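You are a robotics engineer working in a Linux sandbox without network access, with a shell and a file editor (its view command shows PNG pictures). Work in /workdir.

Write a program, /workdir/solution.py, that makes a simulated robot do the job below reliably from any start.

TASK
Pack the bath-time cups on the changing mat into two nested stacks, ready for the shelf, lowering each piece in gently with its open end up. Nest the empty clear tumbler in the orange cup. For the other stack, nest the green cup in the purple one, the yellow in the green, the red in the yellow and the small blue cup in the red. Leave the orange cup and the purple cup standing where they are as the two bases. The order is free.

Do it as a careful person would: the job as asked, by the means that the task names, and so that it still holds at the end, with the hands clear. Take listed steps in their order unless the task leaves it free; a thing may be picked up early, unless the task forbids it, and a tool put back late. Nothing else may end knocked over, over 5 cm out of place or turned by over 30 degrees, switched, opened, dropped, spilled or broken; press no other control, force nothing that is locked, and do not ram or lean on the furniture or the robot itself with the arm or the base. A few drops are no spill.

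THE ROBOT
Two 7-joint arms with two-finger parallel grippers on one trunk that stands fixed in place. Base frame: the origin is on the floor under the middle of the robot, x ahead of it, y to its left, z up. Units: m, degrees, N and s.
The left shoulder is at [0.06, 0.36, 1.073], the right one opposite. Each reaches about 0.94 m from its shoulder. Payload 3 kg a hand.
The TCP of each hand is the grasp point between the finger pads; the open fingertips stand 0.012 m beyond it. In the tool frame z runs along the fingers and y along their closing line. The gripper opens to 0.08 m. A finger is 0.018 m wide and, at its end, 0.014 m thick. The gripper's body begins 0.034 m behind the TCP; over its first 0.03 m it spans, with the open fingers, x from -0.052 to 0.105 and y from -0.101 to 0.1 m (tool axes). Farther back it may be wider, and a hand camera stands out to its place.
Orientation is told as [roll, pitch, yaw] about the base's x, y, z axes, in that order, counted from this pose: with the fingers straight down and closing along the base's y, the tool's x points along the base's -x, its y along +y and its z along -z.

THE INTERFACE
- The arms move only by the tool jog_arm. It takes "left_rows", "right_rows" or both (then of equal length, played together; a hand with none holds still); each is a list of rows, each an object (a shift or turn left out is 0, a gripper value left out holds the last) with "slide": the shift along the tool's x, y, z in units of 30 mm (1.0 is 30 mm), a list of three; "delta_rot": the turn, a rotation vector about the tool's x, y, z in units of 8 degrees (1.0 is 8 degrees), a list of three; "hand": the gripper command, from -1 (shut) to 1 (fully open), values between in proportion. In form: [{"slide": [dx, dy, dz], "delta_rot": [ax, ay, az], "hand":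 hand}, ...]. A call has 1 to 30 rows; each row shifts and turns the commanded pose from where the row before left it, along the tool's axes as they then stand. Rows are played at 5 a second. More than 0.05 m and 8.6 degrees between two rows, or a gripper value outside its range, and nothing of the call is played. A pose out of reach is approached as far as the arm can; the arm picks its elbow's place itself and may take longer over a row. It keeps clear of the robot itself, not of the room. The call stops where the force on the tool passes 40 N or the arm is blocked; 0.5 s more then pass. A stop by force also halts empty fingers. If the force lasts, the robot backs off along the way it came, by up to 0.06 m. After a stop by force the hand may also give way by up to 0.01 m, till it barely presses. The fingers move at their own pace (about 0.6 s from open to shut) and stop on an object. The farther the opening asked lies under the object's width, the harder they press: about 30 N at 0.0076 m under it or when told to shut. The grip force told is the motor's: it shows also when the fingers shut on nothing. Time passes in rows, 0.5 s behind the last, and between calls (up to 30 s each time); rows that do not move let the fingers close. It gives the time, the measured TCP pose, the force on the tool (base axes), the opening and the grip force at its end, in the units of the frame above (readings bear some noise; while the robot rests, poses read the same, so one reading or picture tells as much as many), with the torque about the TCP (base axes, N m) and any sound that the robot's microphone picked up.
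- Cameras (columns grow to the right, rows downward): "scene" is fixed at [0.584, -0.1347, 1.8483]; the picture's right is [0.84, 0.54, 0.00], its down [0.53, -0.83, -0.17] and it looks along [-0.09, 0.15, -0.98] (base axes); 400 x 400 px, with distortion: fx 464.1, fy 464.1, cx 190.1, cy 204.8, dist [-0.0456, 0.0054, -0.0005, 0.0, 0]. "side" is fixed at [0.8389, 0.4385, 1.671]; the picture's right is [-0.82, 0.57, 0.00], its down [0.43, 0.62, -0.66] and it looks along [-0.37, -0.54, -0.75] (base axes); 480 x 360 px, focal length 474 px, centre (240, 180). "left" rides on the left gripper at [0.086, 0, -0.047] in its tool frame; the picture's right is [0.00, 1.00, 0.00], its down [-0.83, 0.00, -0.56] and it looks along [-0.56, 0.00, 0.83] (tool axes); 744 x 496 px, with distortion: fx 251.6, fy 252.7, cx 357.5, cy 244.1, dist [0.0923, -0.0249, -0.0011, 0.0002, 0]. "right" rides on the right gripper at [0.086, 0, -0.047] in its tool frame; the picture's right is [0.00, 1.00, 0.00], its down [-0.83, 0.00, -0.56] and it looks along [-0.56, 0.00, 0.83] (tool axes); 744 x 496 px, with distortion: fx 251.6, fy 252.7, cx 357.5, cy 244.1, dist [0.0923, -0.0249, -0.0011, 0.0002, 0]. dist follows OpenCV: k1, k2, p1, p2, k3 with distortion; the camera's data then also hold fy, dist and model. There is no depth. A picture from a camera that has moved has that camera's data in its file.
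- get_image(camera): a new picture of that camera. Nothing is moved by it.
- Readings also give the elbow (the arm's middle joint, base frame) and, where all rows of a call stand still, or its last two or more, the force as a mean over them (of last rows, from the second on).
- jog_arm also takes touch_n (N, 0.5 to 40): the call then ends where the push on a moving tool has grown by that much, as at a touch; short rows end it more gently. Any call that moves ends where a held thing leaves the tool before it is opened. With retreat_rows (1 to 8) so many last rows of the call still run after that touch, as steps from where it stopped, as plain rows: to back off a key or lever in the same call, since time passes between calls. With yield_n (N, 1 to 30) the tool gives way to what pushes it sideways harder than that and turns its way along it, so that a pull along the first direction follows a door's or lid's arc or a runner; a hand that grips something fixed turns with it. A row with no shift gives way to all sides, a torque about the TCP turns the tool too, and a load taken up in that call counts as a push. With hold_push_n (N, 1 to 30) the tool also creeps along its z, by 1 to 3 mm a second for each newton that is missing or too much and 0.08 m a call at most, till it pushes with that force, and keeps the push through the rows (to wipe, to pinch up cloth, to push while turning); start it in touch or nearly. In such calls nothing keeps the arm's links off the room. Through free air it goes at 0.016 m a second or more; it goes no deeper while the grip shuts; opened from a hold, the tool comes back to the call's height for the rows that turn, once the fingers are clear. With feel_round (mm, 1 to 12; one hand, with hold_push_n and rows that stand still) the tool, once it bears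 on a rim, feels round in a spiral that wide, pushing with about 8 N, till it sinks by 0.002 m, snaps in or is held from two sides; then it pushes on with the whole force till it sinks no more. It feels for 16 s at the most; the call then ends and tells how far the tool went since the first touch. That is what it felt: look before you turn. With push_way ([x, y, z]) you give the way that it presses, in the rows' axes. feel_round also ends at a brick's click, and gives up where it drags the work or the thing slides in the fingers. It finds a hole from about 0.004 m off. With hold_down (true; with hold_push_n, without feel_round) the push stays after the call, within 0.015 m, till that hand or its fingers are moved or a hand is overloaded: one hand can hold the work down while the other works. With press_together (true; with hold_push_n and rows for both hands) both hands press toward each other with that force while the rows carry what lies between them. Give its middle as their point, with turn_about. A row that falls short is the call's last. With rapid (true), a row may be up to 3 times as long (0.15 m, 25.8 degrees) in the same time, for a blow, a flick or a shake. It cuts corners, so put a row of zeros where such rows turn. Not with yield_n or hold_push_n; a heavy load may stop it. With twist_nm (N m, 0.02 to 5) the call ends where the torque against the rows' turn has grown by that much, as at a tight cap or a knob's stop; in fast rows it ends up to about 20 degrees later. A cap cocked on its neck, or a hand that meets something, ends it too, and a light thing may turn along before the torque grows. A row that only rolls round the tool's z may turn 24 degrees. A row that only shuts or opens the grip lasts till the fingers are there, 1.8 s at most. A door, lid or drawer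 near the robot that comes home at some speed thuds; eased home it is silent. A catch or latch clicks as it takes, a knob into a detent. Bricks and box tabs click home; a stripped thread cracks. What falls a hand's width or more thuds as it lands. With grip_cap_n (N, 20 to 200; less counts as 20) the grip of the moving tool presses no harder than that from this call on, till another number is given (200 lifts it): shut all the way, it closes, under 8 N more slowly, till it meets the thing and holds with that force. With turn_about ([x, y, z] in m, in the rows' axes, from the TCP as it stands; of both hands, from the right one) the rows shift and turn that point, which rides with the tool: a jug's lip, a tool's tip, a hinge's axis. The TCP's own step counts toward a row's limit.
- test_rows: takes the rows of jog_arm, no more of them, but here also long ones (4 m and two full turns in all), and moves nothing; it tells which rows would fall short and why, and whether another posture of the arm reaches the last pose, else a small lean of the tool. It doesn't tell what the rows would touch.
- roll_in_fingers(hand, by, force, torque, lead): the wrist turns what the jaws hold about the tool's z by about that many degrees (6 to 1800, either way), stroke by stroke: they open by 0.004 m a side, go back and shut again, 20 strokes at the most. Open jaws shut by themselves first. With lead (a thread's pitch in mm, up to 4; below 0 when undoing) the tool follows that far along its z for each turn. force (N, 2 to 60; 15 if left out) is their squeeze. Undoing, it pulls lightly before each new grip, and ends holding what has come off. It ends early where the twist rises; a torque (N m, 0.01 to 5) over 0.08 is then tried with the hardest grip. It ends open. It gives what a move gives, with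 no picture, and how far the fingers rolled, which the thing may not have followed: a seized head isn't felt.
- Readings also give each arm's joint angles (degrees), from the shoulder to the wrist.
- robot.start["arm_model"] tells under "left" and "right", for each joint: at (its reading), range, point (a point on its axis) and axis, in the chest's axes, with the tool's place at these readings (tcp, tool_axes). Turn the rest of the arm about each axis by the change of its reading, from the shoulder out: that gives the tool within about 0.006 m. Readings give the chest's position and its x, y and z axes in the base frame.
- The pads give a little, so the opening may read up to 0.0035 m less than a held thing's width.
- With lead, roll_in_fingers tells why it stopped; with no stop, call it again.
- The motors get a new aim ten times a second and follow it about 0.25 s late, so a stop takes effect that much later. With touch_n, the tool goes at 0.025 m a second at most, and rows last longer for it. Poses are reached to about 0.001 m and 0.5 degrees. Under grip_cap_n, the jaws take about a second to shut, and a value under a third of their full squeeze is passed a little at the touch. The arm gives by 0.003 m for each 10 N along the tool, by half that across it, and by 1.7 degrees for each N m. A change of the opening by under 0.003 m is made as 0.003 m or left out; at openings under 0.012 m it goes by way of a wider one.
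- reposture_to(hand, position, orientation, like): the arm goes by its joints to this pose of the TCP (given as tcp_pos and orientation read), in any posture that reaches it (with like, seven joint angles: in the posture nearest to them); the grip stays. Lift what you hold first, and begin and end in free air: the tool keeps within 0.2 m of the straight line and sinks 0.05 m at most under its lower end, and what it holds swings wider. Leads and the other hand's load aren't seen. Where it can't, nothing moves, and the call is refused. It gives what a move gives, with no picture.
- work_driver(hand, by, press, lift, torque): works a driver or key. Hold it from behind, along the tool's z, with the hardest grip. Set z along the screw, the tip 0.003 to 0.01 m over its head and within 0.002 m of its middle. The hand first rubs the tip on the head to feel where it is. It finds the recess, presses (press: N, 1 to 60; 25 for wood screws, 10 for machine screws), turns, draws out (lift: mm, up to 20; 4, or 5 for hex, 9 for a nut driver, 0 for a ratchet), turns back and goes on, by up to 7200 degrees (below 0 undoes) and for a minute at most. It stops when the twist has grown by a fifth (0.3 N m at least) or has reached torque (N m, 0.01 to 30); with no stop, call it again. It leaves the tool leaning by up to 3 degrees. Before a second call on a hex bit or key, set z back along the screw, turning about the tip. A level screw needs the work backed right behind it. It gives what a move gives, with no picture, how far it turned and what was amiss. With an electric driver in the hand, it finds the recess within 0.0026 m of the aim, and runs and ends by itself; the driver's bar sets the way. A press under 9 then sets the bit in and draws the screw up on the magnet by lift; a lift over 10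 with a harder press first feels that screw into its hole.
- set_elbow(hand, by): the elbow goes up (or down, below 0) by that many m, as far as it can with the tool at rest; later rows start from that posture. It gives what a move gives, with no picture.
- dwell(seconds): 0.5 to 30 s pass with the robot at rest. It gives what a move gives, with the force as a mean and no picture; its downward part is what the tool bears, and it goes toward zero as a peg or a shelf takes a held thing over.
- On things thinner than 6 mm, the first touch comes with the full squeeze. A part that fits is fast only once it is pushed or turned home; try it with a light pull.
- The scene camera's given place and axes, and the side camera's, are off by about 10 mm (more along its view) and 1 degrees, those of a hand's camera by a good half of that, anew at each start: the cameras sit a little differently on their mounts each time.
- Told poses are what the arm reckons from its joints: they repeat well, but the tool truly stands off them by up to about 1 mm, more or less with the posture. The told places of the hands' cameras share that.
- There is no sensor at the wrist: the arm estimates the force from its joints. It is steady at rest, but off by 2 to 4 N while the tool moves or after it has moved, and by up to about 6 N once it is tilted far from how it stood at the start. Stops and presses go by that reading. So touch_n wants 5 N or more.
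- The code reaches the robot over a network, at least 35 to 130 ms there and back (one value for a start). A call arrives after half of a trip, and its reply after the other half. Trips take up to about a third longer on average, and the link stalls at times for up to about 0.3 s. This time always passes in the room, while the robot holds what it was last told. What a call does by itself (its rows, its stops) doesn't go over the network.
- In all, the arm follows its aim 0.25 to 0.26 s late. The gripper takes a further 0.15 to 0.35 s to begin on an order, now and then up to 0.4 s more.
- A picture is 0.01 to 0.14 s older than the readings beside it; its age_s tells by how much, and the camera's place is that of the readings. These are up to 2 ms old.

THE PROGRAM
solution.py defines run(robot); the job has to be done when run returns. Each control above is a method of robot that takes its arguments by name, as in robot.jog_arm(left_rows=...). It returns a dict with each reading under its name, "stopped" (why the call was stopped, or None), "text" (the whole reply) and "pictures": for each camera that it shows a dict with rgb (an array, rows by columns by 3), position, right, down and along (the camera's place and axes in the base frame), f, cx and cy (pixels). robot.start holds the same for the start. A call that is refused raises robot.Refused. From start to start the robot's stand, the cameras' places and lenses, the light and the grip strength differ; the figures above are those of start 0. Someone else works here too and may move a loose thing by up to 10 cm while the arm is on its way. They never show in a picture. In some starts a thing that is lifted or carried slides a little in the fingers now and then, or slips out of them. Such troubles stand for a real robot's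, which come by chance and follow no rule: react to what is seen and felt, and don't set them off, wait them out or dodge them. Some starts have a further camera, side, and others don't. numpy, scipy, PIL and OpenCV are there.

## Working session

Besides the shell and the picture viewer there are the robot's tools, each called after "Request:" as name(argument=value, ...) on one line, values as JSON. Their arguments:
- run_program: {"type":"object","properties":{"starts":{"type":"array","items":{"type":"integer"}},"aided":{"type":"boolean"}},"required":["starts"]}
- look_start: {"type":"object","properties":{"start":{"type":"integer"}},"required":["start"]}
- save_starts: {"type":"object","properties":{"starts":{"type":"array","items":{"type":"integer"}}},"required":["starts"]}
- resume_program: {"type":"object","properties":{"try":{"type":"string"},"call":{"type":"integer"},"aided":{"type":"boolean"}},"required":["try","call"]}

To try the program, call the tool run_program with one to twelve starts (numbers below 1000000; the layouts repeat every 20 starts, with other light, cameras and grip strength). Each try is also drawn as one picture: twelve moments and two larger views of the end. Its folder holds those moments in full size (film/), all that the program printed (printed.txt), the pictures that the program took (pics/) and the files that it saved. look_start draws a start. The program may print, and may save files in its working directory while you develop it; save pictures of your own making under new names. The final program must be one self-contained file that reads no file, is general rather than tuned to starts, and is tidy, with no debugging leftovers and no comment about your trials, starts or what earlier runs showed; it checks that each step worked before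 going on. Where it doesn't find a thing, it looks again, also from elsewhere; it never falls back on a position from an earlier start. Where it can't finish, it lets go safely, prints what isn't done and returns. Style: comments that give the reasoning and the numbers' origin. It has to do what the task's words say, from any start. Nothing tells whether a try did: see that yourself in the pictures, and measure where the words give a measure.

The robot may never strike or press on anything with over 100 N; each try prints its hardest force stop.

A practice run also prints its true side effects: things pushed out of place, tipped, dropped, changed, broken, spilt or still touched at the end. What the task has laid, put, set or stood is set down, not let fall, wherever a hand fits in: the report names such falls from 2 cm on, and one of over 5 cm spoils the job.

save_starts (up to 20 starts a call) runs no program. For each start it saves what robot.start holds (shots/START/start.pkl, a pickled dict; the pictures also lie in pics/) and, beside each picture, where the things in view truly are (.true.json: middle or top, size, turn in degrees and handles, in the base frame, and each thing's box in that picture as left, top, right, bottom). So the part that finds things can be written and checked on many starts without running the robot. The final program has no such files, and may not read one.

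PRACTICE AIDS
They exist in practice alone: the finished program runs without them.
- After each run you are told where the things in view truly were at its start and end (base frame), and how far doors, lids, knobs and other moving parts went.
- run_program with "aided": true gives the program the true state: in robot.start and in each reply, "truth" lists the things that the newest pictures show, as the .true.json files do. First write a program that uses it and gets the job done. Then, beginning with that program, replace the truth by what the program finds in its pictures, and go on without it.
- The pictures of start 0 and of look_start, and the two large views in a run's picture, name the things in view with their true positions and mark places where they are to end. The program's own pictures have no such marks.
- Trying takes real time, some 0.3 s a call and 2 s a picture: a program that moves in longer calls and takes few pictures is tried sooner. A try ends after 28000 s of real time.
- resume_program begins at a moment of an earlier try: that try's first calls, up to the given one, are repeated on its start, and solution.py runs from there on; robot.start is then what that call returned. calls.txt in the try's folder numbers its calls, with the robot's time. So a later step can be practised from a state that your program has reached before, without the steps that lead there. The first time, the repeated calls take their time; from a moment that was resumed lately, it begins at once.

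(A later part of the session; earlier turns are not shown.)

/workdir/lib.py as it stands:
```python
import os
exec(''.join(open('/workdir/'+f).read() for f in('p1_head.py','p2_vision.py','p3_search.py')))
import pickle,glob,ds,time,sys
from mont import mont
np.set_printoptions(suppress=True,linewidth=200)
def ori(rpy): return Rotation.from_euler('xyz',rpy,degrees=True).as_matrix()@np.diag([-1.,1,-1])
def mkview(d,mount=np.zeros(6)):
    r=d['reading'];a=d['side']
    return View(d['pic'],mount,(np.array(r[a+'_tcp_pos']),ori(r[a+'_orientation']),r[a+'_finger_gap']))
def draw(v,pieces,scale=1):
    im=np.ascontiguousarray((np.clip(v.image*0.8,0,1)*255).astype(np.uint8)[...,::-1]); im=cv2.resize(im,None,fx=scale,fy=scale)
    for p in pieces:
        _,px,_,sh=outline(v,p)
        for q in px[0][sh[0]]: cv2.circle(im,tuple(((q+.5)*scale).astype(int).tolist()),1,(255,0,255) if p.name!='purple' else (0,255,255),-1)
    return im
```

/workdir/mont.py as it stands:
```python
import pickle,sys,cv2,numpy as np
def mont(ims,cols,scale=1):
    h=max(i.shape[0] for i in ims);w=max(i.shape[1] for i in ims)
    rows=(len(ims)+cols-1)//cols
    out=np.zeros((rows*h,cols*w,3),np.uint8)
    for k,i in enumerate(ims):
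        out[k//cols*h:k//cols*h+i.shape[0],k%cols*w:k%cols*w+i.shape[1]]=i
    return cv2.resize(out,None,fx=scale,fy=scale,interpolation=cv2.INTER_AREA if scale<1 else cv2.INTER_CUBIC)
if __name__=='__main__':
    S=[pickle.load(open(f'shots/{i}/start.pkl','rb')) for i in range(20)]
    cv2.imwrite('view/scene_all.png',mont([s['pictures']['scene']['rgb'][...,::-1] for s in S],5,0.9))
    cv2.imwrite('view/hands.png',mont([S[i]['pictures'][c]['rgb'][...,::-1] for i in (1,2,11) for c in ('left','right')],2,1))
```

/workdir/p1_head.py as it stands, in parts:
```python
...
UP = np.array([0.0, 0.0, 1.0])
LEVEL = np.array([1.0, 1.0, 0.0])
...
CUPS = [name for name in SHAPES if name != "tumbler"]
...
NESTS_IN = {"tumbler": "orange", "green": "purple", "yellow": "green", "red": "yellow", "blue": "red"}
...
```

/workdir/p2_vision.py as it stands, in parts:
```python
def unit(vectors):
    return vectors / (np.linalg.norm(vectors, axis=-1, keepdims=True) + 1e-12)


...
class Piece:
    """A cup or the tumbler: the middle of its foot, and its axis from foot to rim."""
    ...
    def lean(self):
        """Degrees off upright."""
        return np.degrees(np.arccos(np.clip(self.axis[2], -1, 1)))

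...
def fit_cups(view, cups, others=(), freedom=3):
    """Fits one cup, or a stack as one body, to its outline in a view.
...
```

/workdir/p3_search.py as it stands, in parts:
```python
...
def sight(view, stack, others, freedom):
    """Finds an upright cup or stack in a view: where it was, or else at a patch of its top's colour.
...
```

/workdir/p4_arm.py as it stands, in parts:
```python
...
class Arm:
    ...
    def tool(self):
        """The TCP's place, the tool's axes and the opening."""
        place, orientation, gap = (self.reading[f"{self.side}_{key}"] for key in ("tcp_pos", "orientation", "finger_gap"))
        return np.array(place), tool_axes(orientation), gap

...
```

Request:
run_program(starts=[40,41,42,43,44,45,46,47,48,50,51,54], aided=true)

```text
start 40: the program ran to its end; ended at 170 s after 141 calls; force stops 0; side effects: none; picture: runs/013_start40/film.png
truly, at the start (base frame, m): toothbrush glass middle [0.615, -0.148, 0.982], turned -45.0 degrees; stacking cup middle [0.742, 0.092, 0.949], turned -45.0 degrees; stacking cup middle [0.573, 0.064, 0.949], turned -45.0 degrees; stacking cup middle [0.658, 0.007, 0.949], turned -45.0 degrees; stacking cup middle [0.714, -0.077, 0.949], turned -45.0 degrees; stacking cup middle [0.509, -0.028, 0.949], turned -45.0 degrees; stacking cup middle [0.573, -0.078, 0.949], turned -45.0 degrees; toothpaste dispenser tongue middle [0.756, 0.576, 1.206], slid to -0.0 (shut 0.0, open 0.016); changing mat middle [0.746, 0.1, 0.949], turned -42.0 degrees; face serum pump middle [0.69, 0.626, 1.083], slid to -0.0 (shut 0.0, open 0.014); face serum bottle middle [0.691, 0.627, 1.015], turned -25.0 degrees; washing machine cord middle [1.023, 0.435, 1.222]
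truly, at the end (base frame, m): toothbrush glass middle [0.743, 0.091, 0.986], turned -44.0 degrees; stacking cup middle [0.742, 0.092, 0.949], turned -45.0 degrees; stacking cup middle [0.658, 0.008, 0.959], turned -45.0 degrees; stacking cup middle [0.658, 0.007, 0.949], turned -45.0 degrees; stacking cup middle [0.658, 0.008, 0.968], turned -45.0 degrees; stacking cup middle [0.659, 0.008, 0.978], turned -44.0 degrees; stacking cup middle [0.659, 0.008, 0.988], turned -45.0 degrees; changing mat middle [0.746, 0.1, 0.949], turned -42.0 degrees
truly, parts that move: toothpaste dispenser tongue slides from 0 (shut) to 16 (open) mm: -0 at the start, -0 to -0 on the way, -0 at the end; face serum pump slides from 0 (shut) to 14 (open) mm: -0 at the start, -0 to -0 on the way, -0 at the end; baby powder flip cap turns from 0 (shut) to 150 (open) degrees: -0 at the start, -0 to -0 on the way, -0 at the end; cold water stop valve handle turns from 0 (shut) to 90 (open) degrees: 90 at the start, 90 to 90 on the way, 90 at the end; baby lotion flip cap turns from 0 (shut) to 150 (open) degrees: -0 at the start, -0 to -0 on the way, -0 at the end
Both stacks are nested.

start 41: the program ran to its end; ended at 166 s after 135 calls; force stops 0; side effects: none; picture: runs/013_start41/film.png
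truly, at the start (base frame, m): toothbrush glass middle [0.28, -0.49, 0.982], turned -90.0 degrees; stacking cup middle [0.54, -0.41, 0.949], turned -90.0 degrees; stacking cup middle [0.4, -0.31, 0.949], turned -90.0 degrees; stacking cup middle [0.42, -0.41, 0.949], turned -90.0 degrees; stacking cup middle [0.4, -0.51, 0.949], turned -90.0 degrees; stacking cup middle [0.29, -0.33, 0.949], turned -90.0 degrees; stacking cup middle [0.3, -0.41, 0.949], turned -90.0 degrees; changing mat middle [0.548, -0.407, 0.949], turned -87.0 degrees; toothpaste dispenser tongue middle [0.892, -0.078, 1.206], slid to -0.0 (shut 0.0, open 0.016); basin tap lever middle [0.754, 0.258, 1.071], turned to -0.0 degrees (shut 0.0, open 22.0); face serum pump middle [0.881, 0.004, 1.083], slid to -0.0 (shut 0.0, open 0.014); baby powder flip cap middle [0.669, -0.7, 1.014], turned to -0.0 degrees (shut 0.0, open 150.0)
truly, at the end (base frame, m): toothbrush glass middle [0.542, -0.412, 0.986], turned -90.0 degrees; stacking cup middle [0.54, -0.41, 0.949], turned -90.0 degrees; stacking cup middle [0.42, -0.41, 0.959], turned -90.0 degrees; stacking cup middle [0.42, -0.41, 0.949], turned -90.0 degrees; stacking cup middle [0.42, -0.41, 0.968], turned -88.0 degrees; stacking cup middle [0.421, -0.41, 0.977], turned -94.0 degrees; stacking cup middle [0.421, -0.41, 0.987], turned -90.0 degrees; changing mat middle [0.548, -0.407, 0.949], turned -87.0 degrees; baby powder flip cap middle [0.669, -0.7, 1.014], turned to -0.0 degrees (shut 0.0, open 150.0); lid middle [0.54, -0.782, 0.983], turned -90.0 degrees; baby powder bottle middle [0.67, -0.7, 0.954], turned -90.0 degrees
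truly, parts that move: toothpaste dispenser tongue slides from 0 (shut) to 16 (open) mm: -0 at the start, -0 to -0 on the way, -0 at the end; basin tap lever turns from 0 (shut) to 22 (open) degrees: -0 at the start, -0 to -0 on the way, -0 at the end; face serum pump slides from 0 (shut) to 14 (open) mm: -0 at the start, -0 to -0 on the way, -0 at the end; baby powder flip cap turns from 0 (shut) to 150 (open) degrees: -0 at the start, -0 to -0 on the way, -0 at the end; basin tap heat collar turns from -45 (shut) to 45 (open) degrees: 0 at the start, 0 to 0 on the way, 0 at the end
Both stacks are nested.

start 42: the program ran to its end; ended at 153 s after 134 calls; force stops 0; side effects: none; picture: runs/013_start42/film.png
truly, at the start (base frame, m): toothbrush glass middle [0.58, -0.113, 0.982], turned -45.0 degrees; stacking cup middle [0.707, 0.128, 0.949], turned -45.0 degrees; stacking cup middle [0.537, 0.099, 0.949], turned -45.0 degrees; stacking cup middle [0.622, 0.043, 0.949], turned -45.0 degrees; stacking cup middle [0.679, -0.042, 0.949], turned -45.0 degrees; stacking cup middle [0.474, 0.007, 0.949], turned -45.0 degrees; stacking cup middle [0.537, -0.042, 0.949], turned -45.0 degrees; changing mat middle [0.711, 0.135, 0.949], turned -42.0 degrees; washing machine cord middle [0.987, 0.47, 1.222]; face serum pump middle [0.655, 0.662, 1.083], slid to -0.0 (shut 0.0, open 0.014)
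truly, at the end (base frame, m): toothbrush glass middle [0.711, 0.126, 0.986], turned -44.0 degrees; stacking cup middle [0.707, 0.128, 0.949], turned -45.0 degrees; stacking cup middle [0.622, 0.043, 0.959], turned -35.0 degrees; stacking cup middle [0.622, 0.044, 0.949], turned -45.0 degrees; stacking cup middle [0.622, 0.043, 0.969], turned -43.0 degrees; stacking cup middle [0.622, 0.043, 0.978], turned -40.0 degrees; stacking cup middle [0.622, 0.043, 0.988], turned -44.0 degrees; changing mat middle [0.711, 0.135, 0.949], turned -42.0 degrees; baby powder flip cap middle [1.004, 0.014, 1.014], turned to -0.0 degrees (shut 0.0, open 150.0)
truly, parts that move: face serum pump slides from 0 (shut) to 14 (open) mm: -0 at the start, -0 to -0 on the way, -0 at the end; baby powder flip cap turns from 0 (shut) to 150 (open) degrees: -0 at the start, -0 to -0 on the way, -0 at the end; cold water stop valve handle turns from 0 (shut) to 90 (open) degrees: 90 at the start, 90 to 90 on the way, 90 at the end; baby lotion flip cap turns from 0 (shut) to 150 (open) degrees: -0 at the start, -0 to -0 on the way, -0 at the end
Both stacks are nested.

start 43: the program ran to its end; ended at 162 s after 140 calls; force stops 0; side effects: none; picture: runs/013_start43/film.png
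truly, at the start (base frame, m): toothbrush glass middle [0.615, -0.148, 0.982], turned -45.0 degrees; stacking cup middle [0.742, 0.092, 0.949], turned -45.0 degrees; stacking cup middle [0.573, 0.064, 0.949], turned -45.0 degrees; stacking cup middle [0.658, 0.007, 0.949], turned -45.0 degrees; stacking cup middle [0.714, -0.078, 0.949], turned -45.0 degrees; stacking cup middle [0.509, -0.028, 0.949], turned -45.0 degrees; stacking cup middle [0.573, -0.078, 0.949], turned -45.0 degrees; wash corner light switch middle [0.664, -0.613, 1.12], turned to 7.0 degrees (shut -7.0, open 7.0); changing mat middle [0.746, 0.1, 0.949], turned -42.0 degrees
truly, at the end (base frame, m): toothbrush glass middle [0.744, 0.09, 0.986], turned -45.0 degrees; stacking cup middle [0.742, 0.092, 0.949], turned -45.0 degrees; stacking cup middle [0.658, 0.008, 0.959], turned -46.0 degrees; stacking cup middle [0.658, 0.007, 0.949], turned -45.0 degrees; stacking cup middle [0.659, 0.008, 0.969], turned -44.0 degrees; stacking cup middle [0.659, 0.008, 0.978], turned -45.0 degrees; stacking cup middle [0.659, 0.007, 0.988], turned -44.0 degrees; changing mat middle [0.746, 0.1, 0.949], turned -42.0 degrees
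truly, parts that move: wash corner light switch turns from -7 (shut) to 7 (open) degrees: 7 at the start, 7 to 7 on the way, 7 at the end; baby powder flip cap turns from 0 (shut) to 150 (open) degrees: -0 at the start, -0 to -0 on the way, -0 at the end; cold water stop valve handle turns from 0 (shut) to 90 (open) degrees: 90 at the start, 90 to 90 on the way, 90 at the end; baby lotion flip cap turns from 0 (shut) to 150 (open) degrees: -0 at the start, -0 to -0 on the way, -0 at the end
Both stacks are nested.

start 44: the program ran to its end; ended at 163 s after 136 calls; force stops 0; side effects: none; picture: runs/013_start44/film.png
truly, at the start (base frame, m): toothbrush glass middle [0.28, -0.49, 0.982], turned -90.0 degrees; stacking cup middle [0.54, -0.41, 0.949], turned -90.0 degrees; stacking cup middle [0.4, -0.31, 0.949], turned -90.0 degrees; stacking cup middle [0.42, -0.41, 0.949], turned -90.0 degrees; stacking cup middle [0.4, -0.51, 0.949], turned -90.0 degrees; stacking cup middle [0.29, -0.33, 0.949], turned -90.0 degrees; stacking cup middle [0.3, -0.41, 0.949], turned -90.0 degrees; lid middle [0.54, -0.782, 0.983], turned -90.0 degrees; changing mat middle [0.548, -0.407, 0.949], turned -87.0 degrees; baby powder flip cap middle [0.669, -0.7, 1.014], turned to -0.0 degrees (shut 0.0, open 150.0); face serum pump middle [0.881, 0.004, 1.083], slid to -0.0 (shut 0.0, open 0.014); cold water stop valve handle middle [0.651, -0.776, 1.023], turned to 90.0 degrees (shut 0.0, open 90.0); barrier cream tub middle [0.54, -0.782, 0.94], turned -90.0 degrees
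truly, at the end (base frame, m): toothbrush glass middle [0.543, -0.411, 0.986], turned -90.0 degrees; stacking cup middle [0.54, -0.41, 0.949], turned -90.0 degrees; stacking cup middle [0.42, -0.41, 0.959], turned -90.0 degrees; stacking cup middle [0.42, -0.41, 0.949], turned -90.0 degrees; stacking cup middle [0.42, -0.41, 0.968], turned -90.0 degrees; stacking cup middle [0.42, -0.41, 0.978], turned -90.0 degrees; stacking cup middle [0.42, -0.41, 0.988], turned -89.0 degrees; changing mat middle [0.548, -0.407, 0.949], turned -87.0 degrees; basin tap lever middle [0.754, 0.258, 1.071], turned to -0.0 degrees (shut 0.0, open 22.0); basin stopper middle [0.6, 0.283, 0.857], slid to 0.014 (shut 0.0, open 0.014); basin tap heat collar middle [0.765, 0.258, 1.047], turned to 0.0 degrees (shut -45.0, open 45.0); lid middle [0.54, -0.782, 0.983], turned -90.0 degrees
truly, parts that move: baby powder flip cap turns from 0 (shut) to 150 (open) degrees: -0 at the start, -0 to -0 on the way, -0 at the end; face serum pump slides from 0 (shut) to 14 (open) mm: -0 at the start, -0 to -0 on the way, -0 at the end; cold water stop valve handle turns from 0 (shut) to 90 (open) degrees: 90 at the start, 90 to 90 on the way, 90 at the end; basin tap lever turns from 0 (shut) to 22 (open) degrees: -0 at the start, -0 to -0 on the way, -0 at the end; basin tap heat collar turns from -45 (shut) to 45 (open) degrees: 0 at the start, 0 to 0 on the way, 0 at the end; basin stopper slides from 0 (shut) to 14 (open) mm: 14 at the start, 14 to 14 on the way, 14 at the end
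Both stacks are nested.

start 45: the program ran to its end; ended at 158 s after 135 calls; force stops 0; side effects: none; picture: runs/013_start45/film.png
truly, at the start (base frame, m): toothbrush glass middle [0.58, -0.113, 0.982], turned -45.0 degrees; stacking cup middle [0.707, 0.127, 0.949], turned -45.0 degrees; stacking cup middle [0.537, 0.099, 0.949], turned -45.0 degrees; stacking cup middle [0.622, 0.042, 0.949], turned -45.0 degrees; stacking cup middle [0.679, -0.042, 0.949], turned -45.0 degrees; stacking cup middle [0.474, 0.007, 0.949], turned -45.0 degrees; stacking cup middle [0.537, -0.042, 0.949], turned -45.0 degrees; changing mat middle [0.711, 0.135, 0.949], turned -42.0 degrees
truly, at the end (base frame, m): toothbrush glass middle [0.71, 0.124, 0.986], turned -44.0 degrees; stacking cup middle [0.707, 0.127, 0.949], turned -45.0 degrees; stacking cup middle [0.625, 0.043, 0.959], turned -45.0 degrees; stacking cup middle [0.625, 0.043, 0.949], turned -45.0 degrees; stacking cup middle [0.625, 0.043, 0.968], turned -45.0 degrees; stacking cup middle [0.625, 0.043, 0.978], turned -45.0 degrees; stacking cup middle [0.625, 0.043, 0.988], turned -46.0 degrees; changing mat middle [0.711, 0.135, 0.949], turned -42.0 degrees; wash corner light switch middle [0.629, -0.577, 1.12], turned to 7.0 degrees (shut -7.0, open 7.0); baby powder flip cap middle [1.004, 0.014, 1.014], turned to -0.0 degrees (shut 0.0, open 150.0)
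truly, parts that move: baby powder flip cap turns from 0 (shut) to 150 (open) degrees: -0 at the start, -0 to -0 on the way, -0 at the end; wash corner light switch turns from -7 (shut) to 7 (open) degrees: 7 at the start, 7 to 7 on the way, 7 at the end; cold water stop valve handle turns from 0 (shut) to 90 (open) degrees: 90 at the start, 90 to 90 on the way, 90 at the end; baby lotion flip cap turns from 0 (shut) to 150 (open) degrees: -0 at the start, -0 to -0 on the way, -0 at the end; water heater stop valve handle turns from 0 (shut) to 90 (open) degrees: 90 at the start, 90 to 90 on the way, 90 at the end
Both stacks are nested.

start 46: the program ran to its end; ended at 162 s after 135 calls; force stops 0; side effects: none; picture: runs/013_start46/film.png
truly, at the start (base frame, m): toothbrush glass middle [0.615, -0.148, 0.982], turned -45.0 degrees; stacking cup middle [0.742, 0.092, 0.949], turned -45.0 degrees; stacking cup middle [0.573, 0.064, 0.949], turned -45.0 degrees; stacking cup middle [0.658, 0.007, 0.949], turned -45.0 degrees; stacking cup middle [0.714, -0.078, 0.949], turned -45.0 degrees; stacking cup middle [0.509, -0.028, 0.949], turned -45.0 degrees; stacking cup middle [0.573, -0.078, 0.949], turned -45.0 degrees; changing mat middle [0.746, 0.1, 0.949], turned -42.0 degrees; wash corner light switch middle [0.664, -0.613, 1.12], turned to 7.0 degrees (shut -7.0, open 7.0)
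truly, at the end (base frame, m): toothbrush glass middle [0.743, 0.091, 0.986], turned -44.0 degrees; stacking cup middle [0.742, 0.092, 0.949], turned -45.0 degrees; stacking cup middle [0.657, 0.007, 0.959], turned -26.0 degrees; stacking cup middle [0.657, 0.007, 0.949], turned -45.0 degrees; stacking cup middle [0.658, 0.007, 0.969], turned -45.0 degrees; stacking cup middle [0.658, 0.007, 0.979], turned -45.0 degrees; stacking cup middle [0.658, 0.007, 0.989], turned -45.0 degrees; changing mat middle [0.746, 0.1, 0.949], turned -42.0 degrees
truly, parts that move: wash corner light switch turns from -7 (shut) to 7 (open) degrees: 7 at the start, 7 to 7 on the way, 7 at the end; baby powder flip cap turns from 0 (shut) to 150 (open) degrees: -0 at the start, -0 to -0 on the way, -0 at the end; cold water stop valve handle turns from 0 (shut) to 90 (open) degrees: 90 at the start, 90 to 90 on the way, 90 at the end; baby lotion flip cap turns from 0 (shut) to 150 (open) degrees: -0 at the start, -0 to -0 on the way, -0 at the end
Both stacks are nested.

start 47: the program ran to its end; ended at 161 s after 136 calls; force stops 0; side effects: none; picture: runs/013_start47/film.png
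truly, at the start (base frame, m): toothbrush glass middle [0.28, -0.49, 0.982], turned -90.0 degrees; stacking cup middle [0.54, -0.41, 0.949], turned -90.0 degrees; stacking cup middle [0.4, -0.31, 0.949], turned -90.0 degrees; stacking cup middle [0.42, -0.41, 0.949], turned -90.0 degrees; stacking cup middle [0.4, -0.51, 0.949], turned -90.0 degrees; stacking cup middle [0.29, -0.33, 0.949], turned -90.0 degrees; stacking cup middle [0.3, -0.41, 0.949], turned -90.0 degrees; toothpaste dispenser tongue middle [0.892, -0.078, 1.206], slid to -0.0 (shut 0.0, open 0.016); face serum pump middle [0.881, 0.005, 1.083], slid to -0.0 (shut 0.0, open 0.014); basin tap lever middle [0.754, 0.258, 1.071], turned to -0.0 degrees (shut 0.0, open 22.0); changing mat middle [0.548, -0.407, 0.949], turned -87.0 degrees; basin tap heat collar middle [0.765, 0.258, 1.047], turned to 0.0 degrees (shut -45.0, open 45.0); face serum bottle middle [0.882, 0.005, 1.015], turned -70.0 degrees; water heater stop valve handle middle [0.603, -0.776, 1.231], turned to 90.0 degrees (shut 0.0, open 90.0)
truly, at the end (base frame, m): toothbrush glass middle [0.544, -0.412, 0.986], turned -89.0 degrees; stacking cup middle [0.54, -0.41, 0.949], turned -90.0 degrees; stacking cup middle [0.42, -0.41, 0.959], turned -91.0 degrees; stacking cup middle [0.42, -0.41, 0.949], turned -90.0 degrees; stacking cup middle [0.42, -0.41, 0.968], turned -89.0 degrees; stacking cup middle [0.421, -0.41, 0.978], turned -90.0 degrees; stacking cup middle [0.421, -0.41, 0.988], turned -90.0 degrees; changing mat middle [0.548, -0.407, 0.949], turned -87.0 degrees; baby powder flip cap middle [0.669, -0.7, 1.014], turned to -0.0 degrees (shut 0.0, open 150.0); basin tap lever middle [0.754, 0.258, 1.071], turned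 to -0.0 degrees (shut 0.0, open 22.0); water heater stop valve handle middle [0.603, -0.776, 1.231], turned to 90.0 degrees (shut 0.0, open 90.0); lid middle [0.54, -0.782, 0.983], turned -90.0 degrees; basin stopper middle [0.6, 0.283, 0.857], slid to 0.014 (shut 0.0, open 0.014); basin tap heat collar middle [0.765, 0.258, 1.047], turned to 0.0 degrees (shut -45.0, open 45.0); baby powder bottle middle [0.67, -0.7, 0.954], turned -90.0 degrees
truly, parts that move: toothpaste dispenser tongue slides from 0 (shut) to 16 (open) mm: -0 at the start, -0 to -0 on the way, -0 at the end; face serum pump slides from 0 (shut) to 14 (open) mm: -0 at the start, -0 to -0 on the way, -0 at the end; basin tap lever turns from 0 (shut) to 22 (open) degrees: -0 at the start, -0 to -0 on the way, -0 at the end; basin tap heat collar turns from -45 (shut) to 45 (open) degrees: 0 at the start, 0 to 0 on the way, 0 at the end; water heater stop valve handle turns from 0 (shut) to 90 (open) degrees: 90 at the start, 90 to 90 on the way, 90 at the end; basin stopper slides from 0 (shut) to 14 (open) mm: 14 at the start, 14 to 14 on the way, 14 at the end; baby powder flip cap turns from 0 (shut) to 150 (open) degrees: -0 at the start, -0 to -0 on the way, -0 at the end; cold water stop valve handle turns from 0 (shut) to 90 (open) degrees: 90 at the start, 90 to 90 on the way, 90 at the end
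Both stacks are nested.

start 48: the program ran to its end; ended at 160 s after 141 calls; force stops 0; side effects: none; picture: runs/013_start48/film.png
truly, at the start (base frame, m): toothbrush glass middle [0.58, -0.113, 0.982], turned -45.0 degrees; stacking cup middle [0.707, 0.127, 0.949], turned -45.0 degrees; stacking cup middle [0.537, 0.099, 0.949], turned -45.0 degrees; stacking cup middle [0.622, 0.042, 0.949], turned -45.0 degrees; stacking cup middle [0.679, -0.042, 0.949], turned -45.0 degrees; stacking cup middle [0.474, 0.007, 0.949], turned -45.0 degrees; stacking cup middle [0.537, -0.042, 0.949], turned -45.0 degrees; toothpaste dispenser tongue middle [0.721, 0.611, 1.206], slid to -0.0 (shut 0.0, open 0.016); changing mat middle [0.711, 0.135, 0.949], turned -42.0 degrees
truly, at the end (base frame, m): toothbrush glass middle [0.709, 0.127, 0.986], turned -45.0 degrees; stacking cup middle [0.707, 0.127, 0.949], turned -45.0 degrees; stacking cup middle [0.623, 0.042, 0.959], turned -5.0 degrees; stacking cup middle [0.623, 0.042, 0.949], turned -45.0 degrees; stacking cup middle [0.623, 0.043, 0.969], turned -45.0 degrees; stacking cup middle [0.623, 0.043, 0.978], turned -44.0 degrees; stacking cup middle [0.623, 0.043, 0.988], turned -45.0 degrees; changing mat middle [0.711, 0.135, 0.949], turned -42.0 degrees; baby powder flip cap middle [1.004, 0.014, 1.014], turned to -0.0 degrees (shut 0.0, open 150.0); wash corner light switch middle [0.629, -0.577, 1.12], turned to 7.0 degrees (shut -7.0, open 7.0)
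truly, parts that move: toothpaste dispenser tongue slides from 0 (shut) to 16 (open) mm: -0 at the start, -0 to -0 on the way, -0 at the end; wash corner light switch turns from -7 (shut) to 7 (open) degrees: 7 at the start, 7 to 7 on the way, 7 at the end; baby powder flip cap turns from 0 (shut) to 150 (open) degrees: -0 at the start, -0 to -0 on the way, -0 at the end; cold water stop valve handle turns from 0 (shut) to 90 (open) degrees: 90 at the start, 90 to 90 on the way, 90 at the end; baby lotion flip cap turns from 0 (shut) to 150 (open) degrees: -0 at the start, -0 to -0 on the way, -0 at the end
Both stacks are nested.

start 50: the program ran to its end; ended at 168 s after 143 calls; force stops 0; side effects: none; picture: runs/013_start50/film.png
truly, at the start (base frame, m): toothbrush glass middle [0.28, -0.49, 0.982], turned -90.0 degrees; stacking cup middle [0.54, -0.41, 0.949], turned -90.0 degrees; stacking cup middle [0.4, -0.31, 0.949], turned -90.0 degrees; stacking cup middle [0.42, -0.41, 0.949], turned -90.0 degrees; stacking cup middle [0.4, -0.51, 0.949], turned -90.0 degrees; stacking cup middle [0.29, -0.33, 0.949], turned -90.0 degrees; stacking cup middle [0.3, -0.41, 0.949], turned -90.0 degrees; changing mat middle [0.548, -0.407, 0.949], turned -87.0 degrees; lid middle [0.54, -0.782, 0.983], turned -90.0 degrees; baby powder flip cap middle [0.669, -0.7, 1.014], turned to -0.0 degrees (shut 0.0, open 150.0); barrier cream tub middle [0.54, -0.782, 0.94], turned -90.0 degrees; baby powder bottle middle [0.67, -0.7, 0.954], turned -90.0 degrees; baby lotion flip cap middle [0.745, -0.75, 1.038], turned to -0.0 degrees (shut 0.0, open 150.0); lid middle [0.675, -0.77, 0.939], turned -60.0 degrees; face serum pump middle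 [0.881, 0.005, 1.083], slid to -0.0 (shut 0.0, open 0.014); baby lotion bottle middle [0.745, -0.75, 0.966], turned -80.0 degrees
truly, at the end (base frame, m): toothbrush glass middle [0.543, -0.411, 0.986], turned -90.0 degrees; stacking cup middle [0.54, -0.41, 0.949], turned -90.0 degrees; stacking cup middle [0.421, -0.411, 0.959], turned -90.0 degrees; stacking cup middle [0.421, -0.411, 0.949], turned -90.0 degrees; stacking cup middle [0.421, -0.411, 0.968], turned -89.0 degrees; stacking cup middle [0.421, -0.411, 0.978], turned -90.0 degrees; stacking cup middle [0.421, -0.411, 0.988], turned -90.0 degrees; changing mat middle [0.548, -0.407, 0.949], turned -87.0 degrees; basin tap lever middle [0.754, 0.258, 1.071], turned to -0.0 degrees (shut 0.0, open 22.0); baby powder flip cap middle [0.669, -0.7, 1.014], turned to -0.0 degrees (shut 0.0, open 150.0); lid middle [0.54, -0.782, 0.983], turned -90.0 degrees; basin tap heat collar middle [0.765, 0.258, 1.047], turned to 0.0 degrees (shut -45.0, open 45.0); basin stopper middle [0.6, 0.283, 0.857], slid to 0.014 (shut 0.0, open 0.014)
truly, parts that move: baby powder flip cap turns from 0 (shut) to 150 (open) degrees: -0 at the start, -0 to -0 on the way, -0 at the end; baby lotion flip cap turns from 0 (shut) to 150 (open) degrees: -0 at the start, -0 to -0 on the way, -0 at the end; face serum pump slides from 0 (shut) to 14 (open) mm: -0 at the start, -0 to -0 on the way, -0 at the end; basin tap lever turns from 0 (shut) to 22 (open) degrees: -0 at the start, -0 to -0 on the way, -0 at the end; basin tap heat collar turns from -45 (shut) to 45 (open) degrees: 0 at the start, 0 to 0 on the way, 0 at the end; basin stopper slides from 0 (shut) to 14 (open) mm: 14 at the start, 14 to 14 on the way, 14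 at the end
Both stacks are nested.

start 51: the program ran to its end; ended at 162 s after 142 calls; force stops 0; side effects: none; picture: runs/013_start51/film.png
truly, at the start (base frame, m): toothbrush glass middle [0.63, -0.09, 0.982], turned -90.0 degrees; stacking cup middle [0.89, -0.01, 0.949], turned -90.0 degrees; stacking cup middle [0.75, 0.09, 0.949], turned -90.0 degrees; stacking cup middle [0.77, -0.01, 0.949], turned -90.0 degrees; stacking cup middle [0.75, -0.11, 0.949], turned -90.0 degrees; stacking cup middle [0.64, 0.07, 0.949], turned -90.0 degrees; stacking cup middle [0.65, -0.01, 0.949], turned -90.0 degrees; water heater stop valve handle middle [0.953, -0.377, 1.231], turned to 90.0 degrees (shut 0.0, open 90.0); lid middle [0.89, -0.382, 0.983], turned -90.0 degrees; barrier cream tub middle [0.89, -0.382, 0.94], turned -90.0 degrees; washing machine start button middle [0.658, -0.328, 0.795], slid to -0.0 (shut 0.0, open 0.002); cold water stop valve handle middle [1.001, -0.377, 1.023], turned to 90.0 degrees (shut 0.0, open 90.0); baby powder flip cap middle [1.019, -0.3, 1.014], turned to -0.0 degrees (shut 0.0, open 150.0)
truly, at the end (base frame, m): toothbrush glass middle [0.893, -0.011, 0.986], turned -90.0 degrees; stacking cup middle [0.89, -0.01, 0.949], turned -90.0 degrees; stacking cup middle [0.771, -0.01, 0.959], turned -154.0 degrees; stacking cup middle [0.771, -0.01, 0.949], turned -90.0 degrees; stacking cup middle [0.77, -0.01, 0.968], turned -110.0 degrees; stacking cup middle [0.77, -0.01, 0.978], turned -75.0 degrees; stacking cup middle [0.77, -0.01, 0.988], turned -90.0 degrees; wash corner light switch middle [0.336, -0.453, 1.12], turned to 7.0 degrees (shut -7.0, open 7.0); laundry light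 switch middle [0.336, -0.489, 1.12], turned to 7.0 degrees (shut -7.0, open 7.0); changing mat middle [0.898, -0.007, 0.949], turned -87.0 degrees
truly, parts that move: water heater stop valve handle turns from 0 (shut) to 90 (open) degrees: 90 at the start, 90 to 90 on the way, 90 at the end; washing machine start button slides from 0 (shut) to 2 (open) mm: -0 at the start, -0 to -0 on the way, -0 at the end; cold water stop valve handle turns from 0 (shut) to 90 (open) degrees: 90 at the start, 90 to 90 on the way, 90 at the end; baby powder flip cap turns from 0 (shut) to 150 (open) degrees: -0 at the start, -0 to -0 on the way, -0 at the end; baby lotion flip cap turns from 0 (shut) to 150 (open) degrees: -0 at the start, -0 to -0 on the way, -0 at the end; wash corner light switch turns from -7 (shut) to 7 (open) degrees: 7 at the start, 7 to 7 on the way, 7 at the end; laundry light switch turns from -7 (shut) to 7 (open) degrees: 7 at the start, 7 to 7 on the way, 7 at the end
Both stacks are nested.

start 54: the program ran to its end; ended at 153 s after 135 calls; force stops 0; side effects: none; picture: runs/013_start54/film.png
truly, at the start (base frame, m): toothbrush glass middle [0.63, -0.09, 0.982], turned -90.0 degrees; stacking cup middle [0.89, -0.01, 0.949], turned -90.0 degrees; stacking cup middle [0.75, 0.09, 0.949], turned -90.0 degrees; stacking cup middle [0.77, -0.01, 0.949], turned -90.0 degrees; stacking cup middle [0.75, -0.11, 0.949], turned -90.0 degrees; stacking cup middle [0.64, 0.07, 0.949], turned -90.0 degrees; stacking cup middle [0.65, -0.01, 0.949], turned -90.0 degrees; water heater stop valve handle middle [0.953, -0.376, 1.231], turned to 90.0 degrees (shut 0.0, open 90.0)
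truly, at the end (base frame, m): toothbrush glass middle [0.893, -0.01, 0.986], turned -90.0 degrees; stacking cup middle [0.89, -0.01, 0.949], turned -90.0 degrees; stacking cup middle [0.77, -0.01, 0.959], turned -151.0 degrees; stacking cup middle [0.77, -0.01, 0.949], turned -90.0 degrees; stacking cup middle [0.77, -0.01, 0.968], turned -106.0 degrees; stacking cup middle [0.77, -0.01, 0.978], turned -80.0 degrees; stacking cup middle [0.77, -0.009, 0.988], turned -91.0 degrees; wash corner light switch middle [0.337, -0.453, 1.12], turned to 7.0 degrees (shut -7.0, open 7.0); laundry light switch middle [0.337, -0.489, 1.12], turned to 7.0 degrees (shut -7.0, open 7.0); changing mat middle [0.898, -0.007, 0.949], turned -87.0 degrees
truly, parts that move: water heater stop valve handle turns from 0 (shut) to 90 (open) degrees: 90 at the start, 90 to 90 on the way, 90 at the end; washing machine start button slides from 0 (shut) to 2 (open) mm: -0 at the start, -0 to -0 on the way, -0 at the end; baby powder flip cap turns from 0 (shut) to 150 (open) degrees: -0 at the start, -0 to -0 on the way, -0 at the end; cold water stop valve handle turns from 0 (shut) to 90 (open) degrees: 90 at the start, 90 to 90 on the way, 90 at the end; baby lotion flip cap turns from 0 (shut) to 150 (open) degrees: -0 at the start, -0 to -0 on the way, -0 at the end; wash corner light switch turns from -7 (shut) to 7 (open) degrees: 7 at the start, 7 to 7 on the way, 7 at the end; laundry light switch turns from -7 (shut) to 7 (open) degrees: 7 at the start, 7 to 7 on the way, 7 at the end
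Both stacks are nested.
```

```bash
cd /workdir && cat > t_held.py <<'EOF'
from lib import *
import collections
def load(pat='runs/013*/data.pkl'):
    out=[]
    for fn in sorted(glob.glob(pat)):
        D=pickle.load(open(fn,'rb')); k=collections.Counter()
        for d in D:
            if d.get('held') and d['held'][0]!='tumbler':
                n=d['held'][0]; k[n]+=1
                t=[t for t in d['truth'] if t['name']=='stacking cup' and abs(max(t['size'])-ds.WIDTH[n])<0.003]
                out.append((fn[5:16],n,k[n],d,t[0] if t else None, ds.tru(d['truth'])))
    return out
if __name__=='__main__':
    res=collections.defaultdict(list)
    for tag,n,k,d,t,th in load():
        v=mkview(d,d['mount']); g=Piece(*d['held'][:3]); others=[Piece(*p) for p in d['held'][3]]
        (c,),share,cnt=fit_cups(v,[g],others,5)
        ax=v.tool[1]; h=unit(-ax[:,0]*LEVEL); B=np.array([h,np.cross(UP,h),UP])
        if t is None: continue
        e=B@(c.middle-t['centre'])*1000; lean=np.degrees(B@c.axis)[:2]
        tilt=np.degrees(np.arctan2(-ax[2,0],-ax[2,2]))
        res[(n,k)].append(np.r_[e,lean,t['tilt'],share])
        if k==2:
            o=NESTS_IN[n]; st=[p for p in others if p.name in CUPS and np.linalg.norm((p.foot-next(q for q in others if q.name==o).foot)[:2])<0.01]
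            cs=sight(v,sorted(st,key=lambda p:p.foot[2]),[p for p in others if p not in st]+[c],2)
            prior=next(q for q in others if q.name==o)
            to=th.get(o,th.get('purple'))
            print(tag,n,f'tilt {tilt:.0f}','mid err',e.round(1),'lean',lean.round(1),'true',t['tilt'],'| outer prior',(B@(prior.foot-to)*1000)[:2].round(1),'seen',(B@(cs[-1].foot-to)*1000)[:2].round(1) if cs else None)
    for k,r in sorted(res.items()): r=np.array(r); print(k,r.mean(0).round(1),r.std(0).round(1))
EOF
python3 t_held.py
```

```text
013_start40 green tilt -5 mid err [-0.9 -0.3 -0.5] lean [-1.2 -0.2] true 0 | outer prior [ 0.5 -0. ] seen [1.1 0.3]
013_start40 yellow tilt 10 mid err [-1.1  0.6 -0. ] lean [-1.3  0.3] true 0 | outer prior [0.3 0.7] seen [0.2 0.7]
013_start40 red tilt 0 mid err [-0.7  0.4 -0.4] lean [-1.3  1.1] true 1 | outer prior [1.  0.7] seen [0.  0.3]
013_start40 blue tilt -0 mid err [-1.1  0.3  0.4] lean [-0.9  0.6] true 0 | outer prior [0.6 0.8] seen [0.2 0.7]
013_start41 green tilt -0 mid err [-1.1 -0.3  0.1] lean [-1.  -0.1] true 0 | outer prior [-0.4  0.4] seen [-0.3  0.2]
013_start41 yellow tilt -0 mid err [-1.5  0.3 -0.2] lean [-0.7 -0.6] true 1 | outer prior [-0.2  0.4] seen [-0.1  0.2]
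013_start41 red tilt -25 mid err [-0.6 -0.4 -0.4] lean [ 0.3 -0.9] true 0 | outer prior [-0.3  0.5] seen [0.4 0.3]
013_start41 blue tilt -20 mid err [ 0.3 -0.2 -0. ] lean [ 1.6 -0.7] true 1 | outer prior [-0.7  0.7] seen [0.7 0.2]
013_start42 green tilt -10 mid err [-0.4 -0.1 -1. ] lean [-3.2  0.9] true 3 | outer prior [ 0.7 -0.2] seen [1.3 0. ]
013_start42 yellow tilt 0 mid err [-0.7 -0.4  0.3] lean [-1.4 -0.5] true 0 | outer prior [0.3 0.6] seen [1.2 0.3]
013_start42 red tilt -5 mid err [-0.6 -0.1 -0.2] lean [-1.5  0.1] true 0 | outer prior [ 0.5 -0.2] seen [ 1.  -0.2]
013_start42 blue tilt 0 mid err [-0.3  0.4  0.6] lean [-1.5  1.3] true 1 | outer prior [-0.1  0.5] seen [0.3 0.4]
013_start43 green tilt -5 mid err [-0.3  0.4 -0.8] lean [-1.  -0.3] true 0 | outer prior [0.3 0.1] seen [0.5 0.6]
013_start43 yellow tilt 10 mid err [-0.4  0.6 -0.8] lean [-1.2  0.4] true 1 | outer prior [0.4 1.4] seen [1.2 0.8]
013_start43 red tilt -5 mid err [-0.3  0.7 -1.1] lean [-1.3  0.6] true 0 | outer prior [0.1 0.1] seen [0.4 0.3]
013_start43 blue tilt -0 mid err [-1.3  0.5 -0.5] lean [-1.5 -0.7] true 0 | outer prior [0.6 0.2] seen [1.  0.2]
013_start44 green tilt -5 mid err [-1.3 -0.4 -1.1] lean [-1.  -0.3] true 0 | outer prior [-0.8 -0.1] seen [-0.6  0.1]
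013_start44 yellow tilt -0 mid err [-1.3 -0.3 -0.2] lean [-0.8 -0.1] true 0 | outer prior [-0.5 -0.1] seen [-0.1 -0.4]
013_start44 red tilt -25 mid err [-0.8 -0.5 -0.4] lean [0.1 0.6] true 1 | outer prior [-0.7 -0. ] seen [-1.7 -1. ]
013_start44 blue tilt -20 mid err [-0.5 -0.7 -0.9] lean [ 2.8 -1.3] true 0 | outer prior [-0.9 -0.1] seen [ 0.2 -0. ]
013_start45 green tilt -5 mid err [-1.5 -0.   0.9] lean [-1.2  0.4] true 0 | outer prior [ 0.1 -0.4] seen [1.1 0.4]
013_start45 yellow tilt -0 mid err [-1.1 -0.5  1.3] lean [-1.2 -0.2] true 0 | outer prior [-0.2  1.4] seen [0.3 0. ]
013_start45 red tilt -0 mid err [-1.9  0.   0.3] lean [-0.9 -0. ] true 0 | outer prior [ 1.3 -0.3] seen [ 1.1 -0.3]
013_start45 blue tilt 0 mid err [-2.1  0.4  1.6] lean [-1.   0.2] true 0 | outer prior [-0.2 -0.2] seen [-0.5 -0. ]
013_start46 green tilt -10 mid err [-0.3  0.8  0. ] lean [-0.8 -0.1] true 0 | outer prior [0.  0.5] seen [0.5 0.8]
013_start46 yellow tilt 10 mid err [-0.9  0.9  0.2] lean [-0.7 -0.2] true 0 | outer prior [0.1 1.1] seen [0.2 0.9]
013_start46 red tilt -5 mid err [-1.2  0.2 -0.6] lean [-1.2  0.2] true 1 | outer prior [0.7 0.9] seen [0.  0.6]
013_start46 blue tilt 0 mid err [-1.6  0.4  0.2] lean [-1.5 -0.4] true 0 | outer prior [0.2 0.8] seen [-0.1  0.7]
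013_start47 green tilt -0 mid err [-0.4 -1.1 -0.6] lean [-0.5  0.2] true 0 | outer prior [ 0.6 -1.5] seen [ 0.2 -0.7]
013_start47 yellow tilt -0 mid err [-1.2  0.2 -0.8] lean [-0.9  0.2] true 0 | outer prior [0.5 0.9] seen [0.7 0.8]
013_start47 red tilt -25 mid err [ 0.1 -0.2  0.3] lean [0.7 0.6] true 0 | outer prior [1.  0.7] seen [-1.1  0.2]
013_start47 blue tilt -20 mid err [ 0.4 -0.3 -0.7] lean [ 2.6 -1.5] true 0 | outer prior [-0.   0.4] seen [1.1 0.1]
013_start48 green tilt 5 mid err [0.5 0.4 0.7] lean [-0.6 -0.5] true 0 | outer prior [1.5 0.9] seen [1.8 1. ]
013_start48 yellow tilt -0 mid err [0.1 0.3 0.5] lean [-0.9  0. ] true 1 | outer prior [1.8 0.8] seen [2.3 0.2]
013_start48 red tilt -5 mid err [-0.1  0.4 -0.1] lean [-1.6 -1. ] true 1 | outer prior [0.9 0.8] seen [1.4 1.2]
013_start48 blue tilt 0 mid err [0.3 0.1 0.9] lean [-1.  -0.2] true 0 | outer prior [1.  0.1] seen [ 1.1 -0.2]
013_start50 green tilt -5 mid err [-0.7 -0.8 -1. ] lean [-1.  -0.4] true 0 | outer prior [ 0.5 -1.5] seen [-0.1 -0. ]
013_start50 yellow tilt -0 mid err [-0.9 -0.6 -0. ] lean [-0.7  0.7] true 1 | outer prior [0.  0.5] seen [0.3 0.3]
013_start50 red tilt -34 mid err [-0.8 -0.5 -0.3] lean [ 8.7 -0.4] true 9 | outer prior [-0.2 -0.2] seen [-1.7 -0.7]
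013_start50 blue tilt -20 mid err [ 0.1 -0.6 -0.3] lean [ 3.  -1.6] true 0 | outer prior [-0.9  0.1] seen [-2.5 -0.2]
013_start51 green tilt 10 mid err [-0.5  0.9 -0.8] lean [-1.4  0.1] true 0 | outer prior [ 0.4 -0.4] seen [0.  0.3]
013_start51 yellow tilt 21 mid err [ 0.1  0.4 -0.2] lean [-2.1  0.3] true 0 | outer prior [0.2 1.2] seen [0. 0.]
013_start51 red tilt 10 mid err [-0.5  1.   0.2] lean [-1.9 -0.2] true 1 | outer prior [1.6 0.7] seen [0.8 1.1]
013_start51 blue tilt 15 mid err [-0.9  0.1 -0.3] lean [-2.2 -0.2] true 0 | outer prior [0.7 0.8] seen [0.4 0.6]
013_start54 green tilt 10 mid err [-0.2  0.4 -0.5] lean [-1.2  0. ] true 0 | outer prior [-0.2  0.1] seen [0.4 0.1]
013_start54 yellow tilt 20 mid err [0.4 0.1 0.4] lean [-1.6  0.5] true 0 | outer prior [0.4 0.8] seen [0.2 0. ]
013_start54 red tilt 10 mid err [-0.1  0.  -0.5] lean [-1.5  0.6] true 0 | outer prior [0.5 0.5] seen [0.1 0.9]
013_start54 blue tilt 15 mid err [-0.6  0.4 -0.4] lean [-1.9 -0.8] true 1 | outer prior [ 0.2 -0.2] seen [ 0.  -0.2]
('blue', 1) [-0.3  0.1 -0.3 -1.2  0.1  0.2  1. ] [0.8 0.4 0.5 1.3 0.8 0.4 0. ]
('blue', 2) [-0.6  0.1  0.1 -0.1 -0.4  0.2  1. ] [0.8 0.4 0.7 1.9 0.8 0.4 0. ]
('blue', 3) [-0.3 -0.   0.1 -1.3  0.1  0.1  1. ] [1.2 0.4 0.6 0.4 0.6 0.3 0. ]
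('green', 1) [-0.1  0.3 -0.5 -1.1 -0.1  0.1  1. ] [0.7 0.5 0.5 0.3 0.4 0.3 0. ]
('green', 2) [-0.6 -0.  -0.4 -1.2 -0.   0.2  1. ] [0.5 0.6 0.6 0.7 0.4 0.8 0. ]
('green', 3) [-0.3  0.  -0.4 -1.5 -0.2  0.6  1. ] [1.1 0.5 0.5 1.  0.6 1.  0. ]
('red', 1) [ 0.3  0.1 -1.  -2.2 -0.3  0.2  1. ] [1.6 0.6 1.5 2.  0.9 0.4 0.1]
('red', 2) [-0.6  0.1 -0.3 -0.1  0.1  1.2  1. ] [0.5 0.4 0.4 2.8 0.6 2.4 0. ]
('red', 3) [-0.2  0.1 -0.3 -1.  -0.4  0.3  1. ] [0.9 0.4 0.5 1.  0.4 0.5 0. ]
('yellow', 1) [-0.7  0.1 -0.4 -1.2 -0.1  0.3  1. ] [0.7 0.4 0.4 0.4 0.4 0.5 0. ]
('yellow', 2) [-0.7  0.1  0.  -1.1  0.1  0.3  1. ] [0.6 0.5 0.6 0.4 0.4 0.5 0. ]
('yellow', 3) [-1.5  0.4  0.1 -1.1  0.4  0.1  1. ] [3.6 1.  1.2 1.3 0.7 0.3 0. ]
```

```bash
cd /workdir && sed -n '/see_to \[ yellow/,/see_to \[ red/p' runs/013_start45/log.txt | cut -c1-200 | grep -v "look_at_load\|-> \[view\|-> 0.0\|track" | sed -n 12,50p; grep -c "" runs/013*/log.txt | head -3; grep -h "TRUE" runs/013*/log.txt | grep -v "tilt [0-2]$" | head -30
```

```text
   feel_to [ <S [0.6789, -0.0423, 0.9669] h0 t0> 0.0040]
     jog 86.0 6 <S [0.6788, -0.0427, 0.9671] h0 t-0> gap 0.0802 0.0 E [0.3049, 0.2449, 1.256] F [1.2, 2.0, 0.3]  
     look 20
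     -> [-0.0003, -0.0, 0.0] (0.1s)
   take [ yellow]
     jog 88.0 1 <S [0.6788, -0.0427, 0.9672] h0 t-0> gap 0.06 17.7 E [0.3049, 0.2449, 1.256] F [1.1, 2.1, 0.2]  
     hold [ <yellow [0.6786, -0.0423, 0.9289] lean 0>]
     jog 89.1 3 <S [0.6785, -0.0423, 0.9924] h0 t-0> gap 0.06 18.4 E [0.3008, 0.246, 1.262] F [0.7, 0.1, -0.8]  
          TRUE yellow foot [0.679, -0.042, 0.955] tilt 0
       look 21
       hold [ <yellow [0.6781, -0.0421, 0.955] lean 2>]
   lower_in [ yellow 0]
     jog 91.9 10 <S [0.6232, 0.0425, 1.0364] h-0 t-0> gap 0.06 17.9 E [0.2309, 0.2969, 1.344] F [-0.8, -0.8, -2.0]  
          TRUE yellow foot [0.623, 0.043, 0.998] tilt 0
       look 22
       hold [ <yellow [0.6223, 0.0425, 0.9993] lean 1>]
     jog 93.0 2 <S [0.6238, 0.0424, 1.0283] h0 t-0> gap 0.06 17.6 E [0.234, 0.2959, 1.342] F [-1.8, -0.2, -1.7]  
     feel_to [ <S [0.624, 0.0425, 0.9924] h0 t-0> 0.0030]
       jog 96.0 12 <S [0.6243, 0.0427, 0.9925] h0 t-0> gap 0.06 18.2 E [0.2439, 0.2938, 1.3348] F [-1.0, -0.3, 0.3]  
          TRUE green foot [0.624, 0.043, 0.939] tilt 0
          TRUE yellow foot [0.625, 0.043, 0.954] tilt 0
       look 23
       hold [ <yellow [0.6189, 0.044, 0.9566] lean 2>]
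   let_go []
     jog 97.2 1 <S [0.6243, 0.0428, 0.9925] h-0 t-0> gap 0.0771 0.0 E [0.2439, 0.2938, 1.3348] F [-1.1, 0.6, 0.6]  
     jog 98.8 5 <S [0.6238, 0.0426, 1.0424] h-0 t-0> gap 0.0771 0.1 E [0.2299, 0.2971, 1.3449] F [0.7, -1.2, -2.8]  
     -> <yellow [0.6189, 0.044, 0.9566] lean 2> (0.0s)
      TRUE yellow foot [0.623, 0.043, 0.949] tilt 1
   look 24
   find_in_outer [ yellow [view]]
     -> True (0.0s)
 see_to [ red]
runs/013_start40/log.txt:350
runs/013_start41/log.txt:335
runs/013_start42/log.txt:336
          TRUE tumbler foot [0.706, 0.129, 0.9345] tilt 4
          TRUE green foot [0.624, 0.043, 0.988] tilt 3
          TRUE green foot [0.622, 0.044, 0.945] tilt 3
          TRUE red foot [0.419, -0.408, 1.014] tilt 9
```

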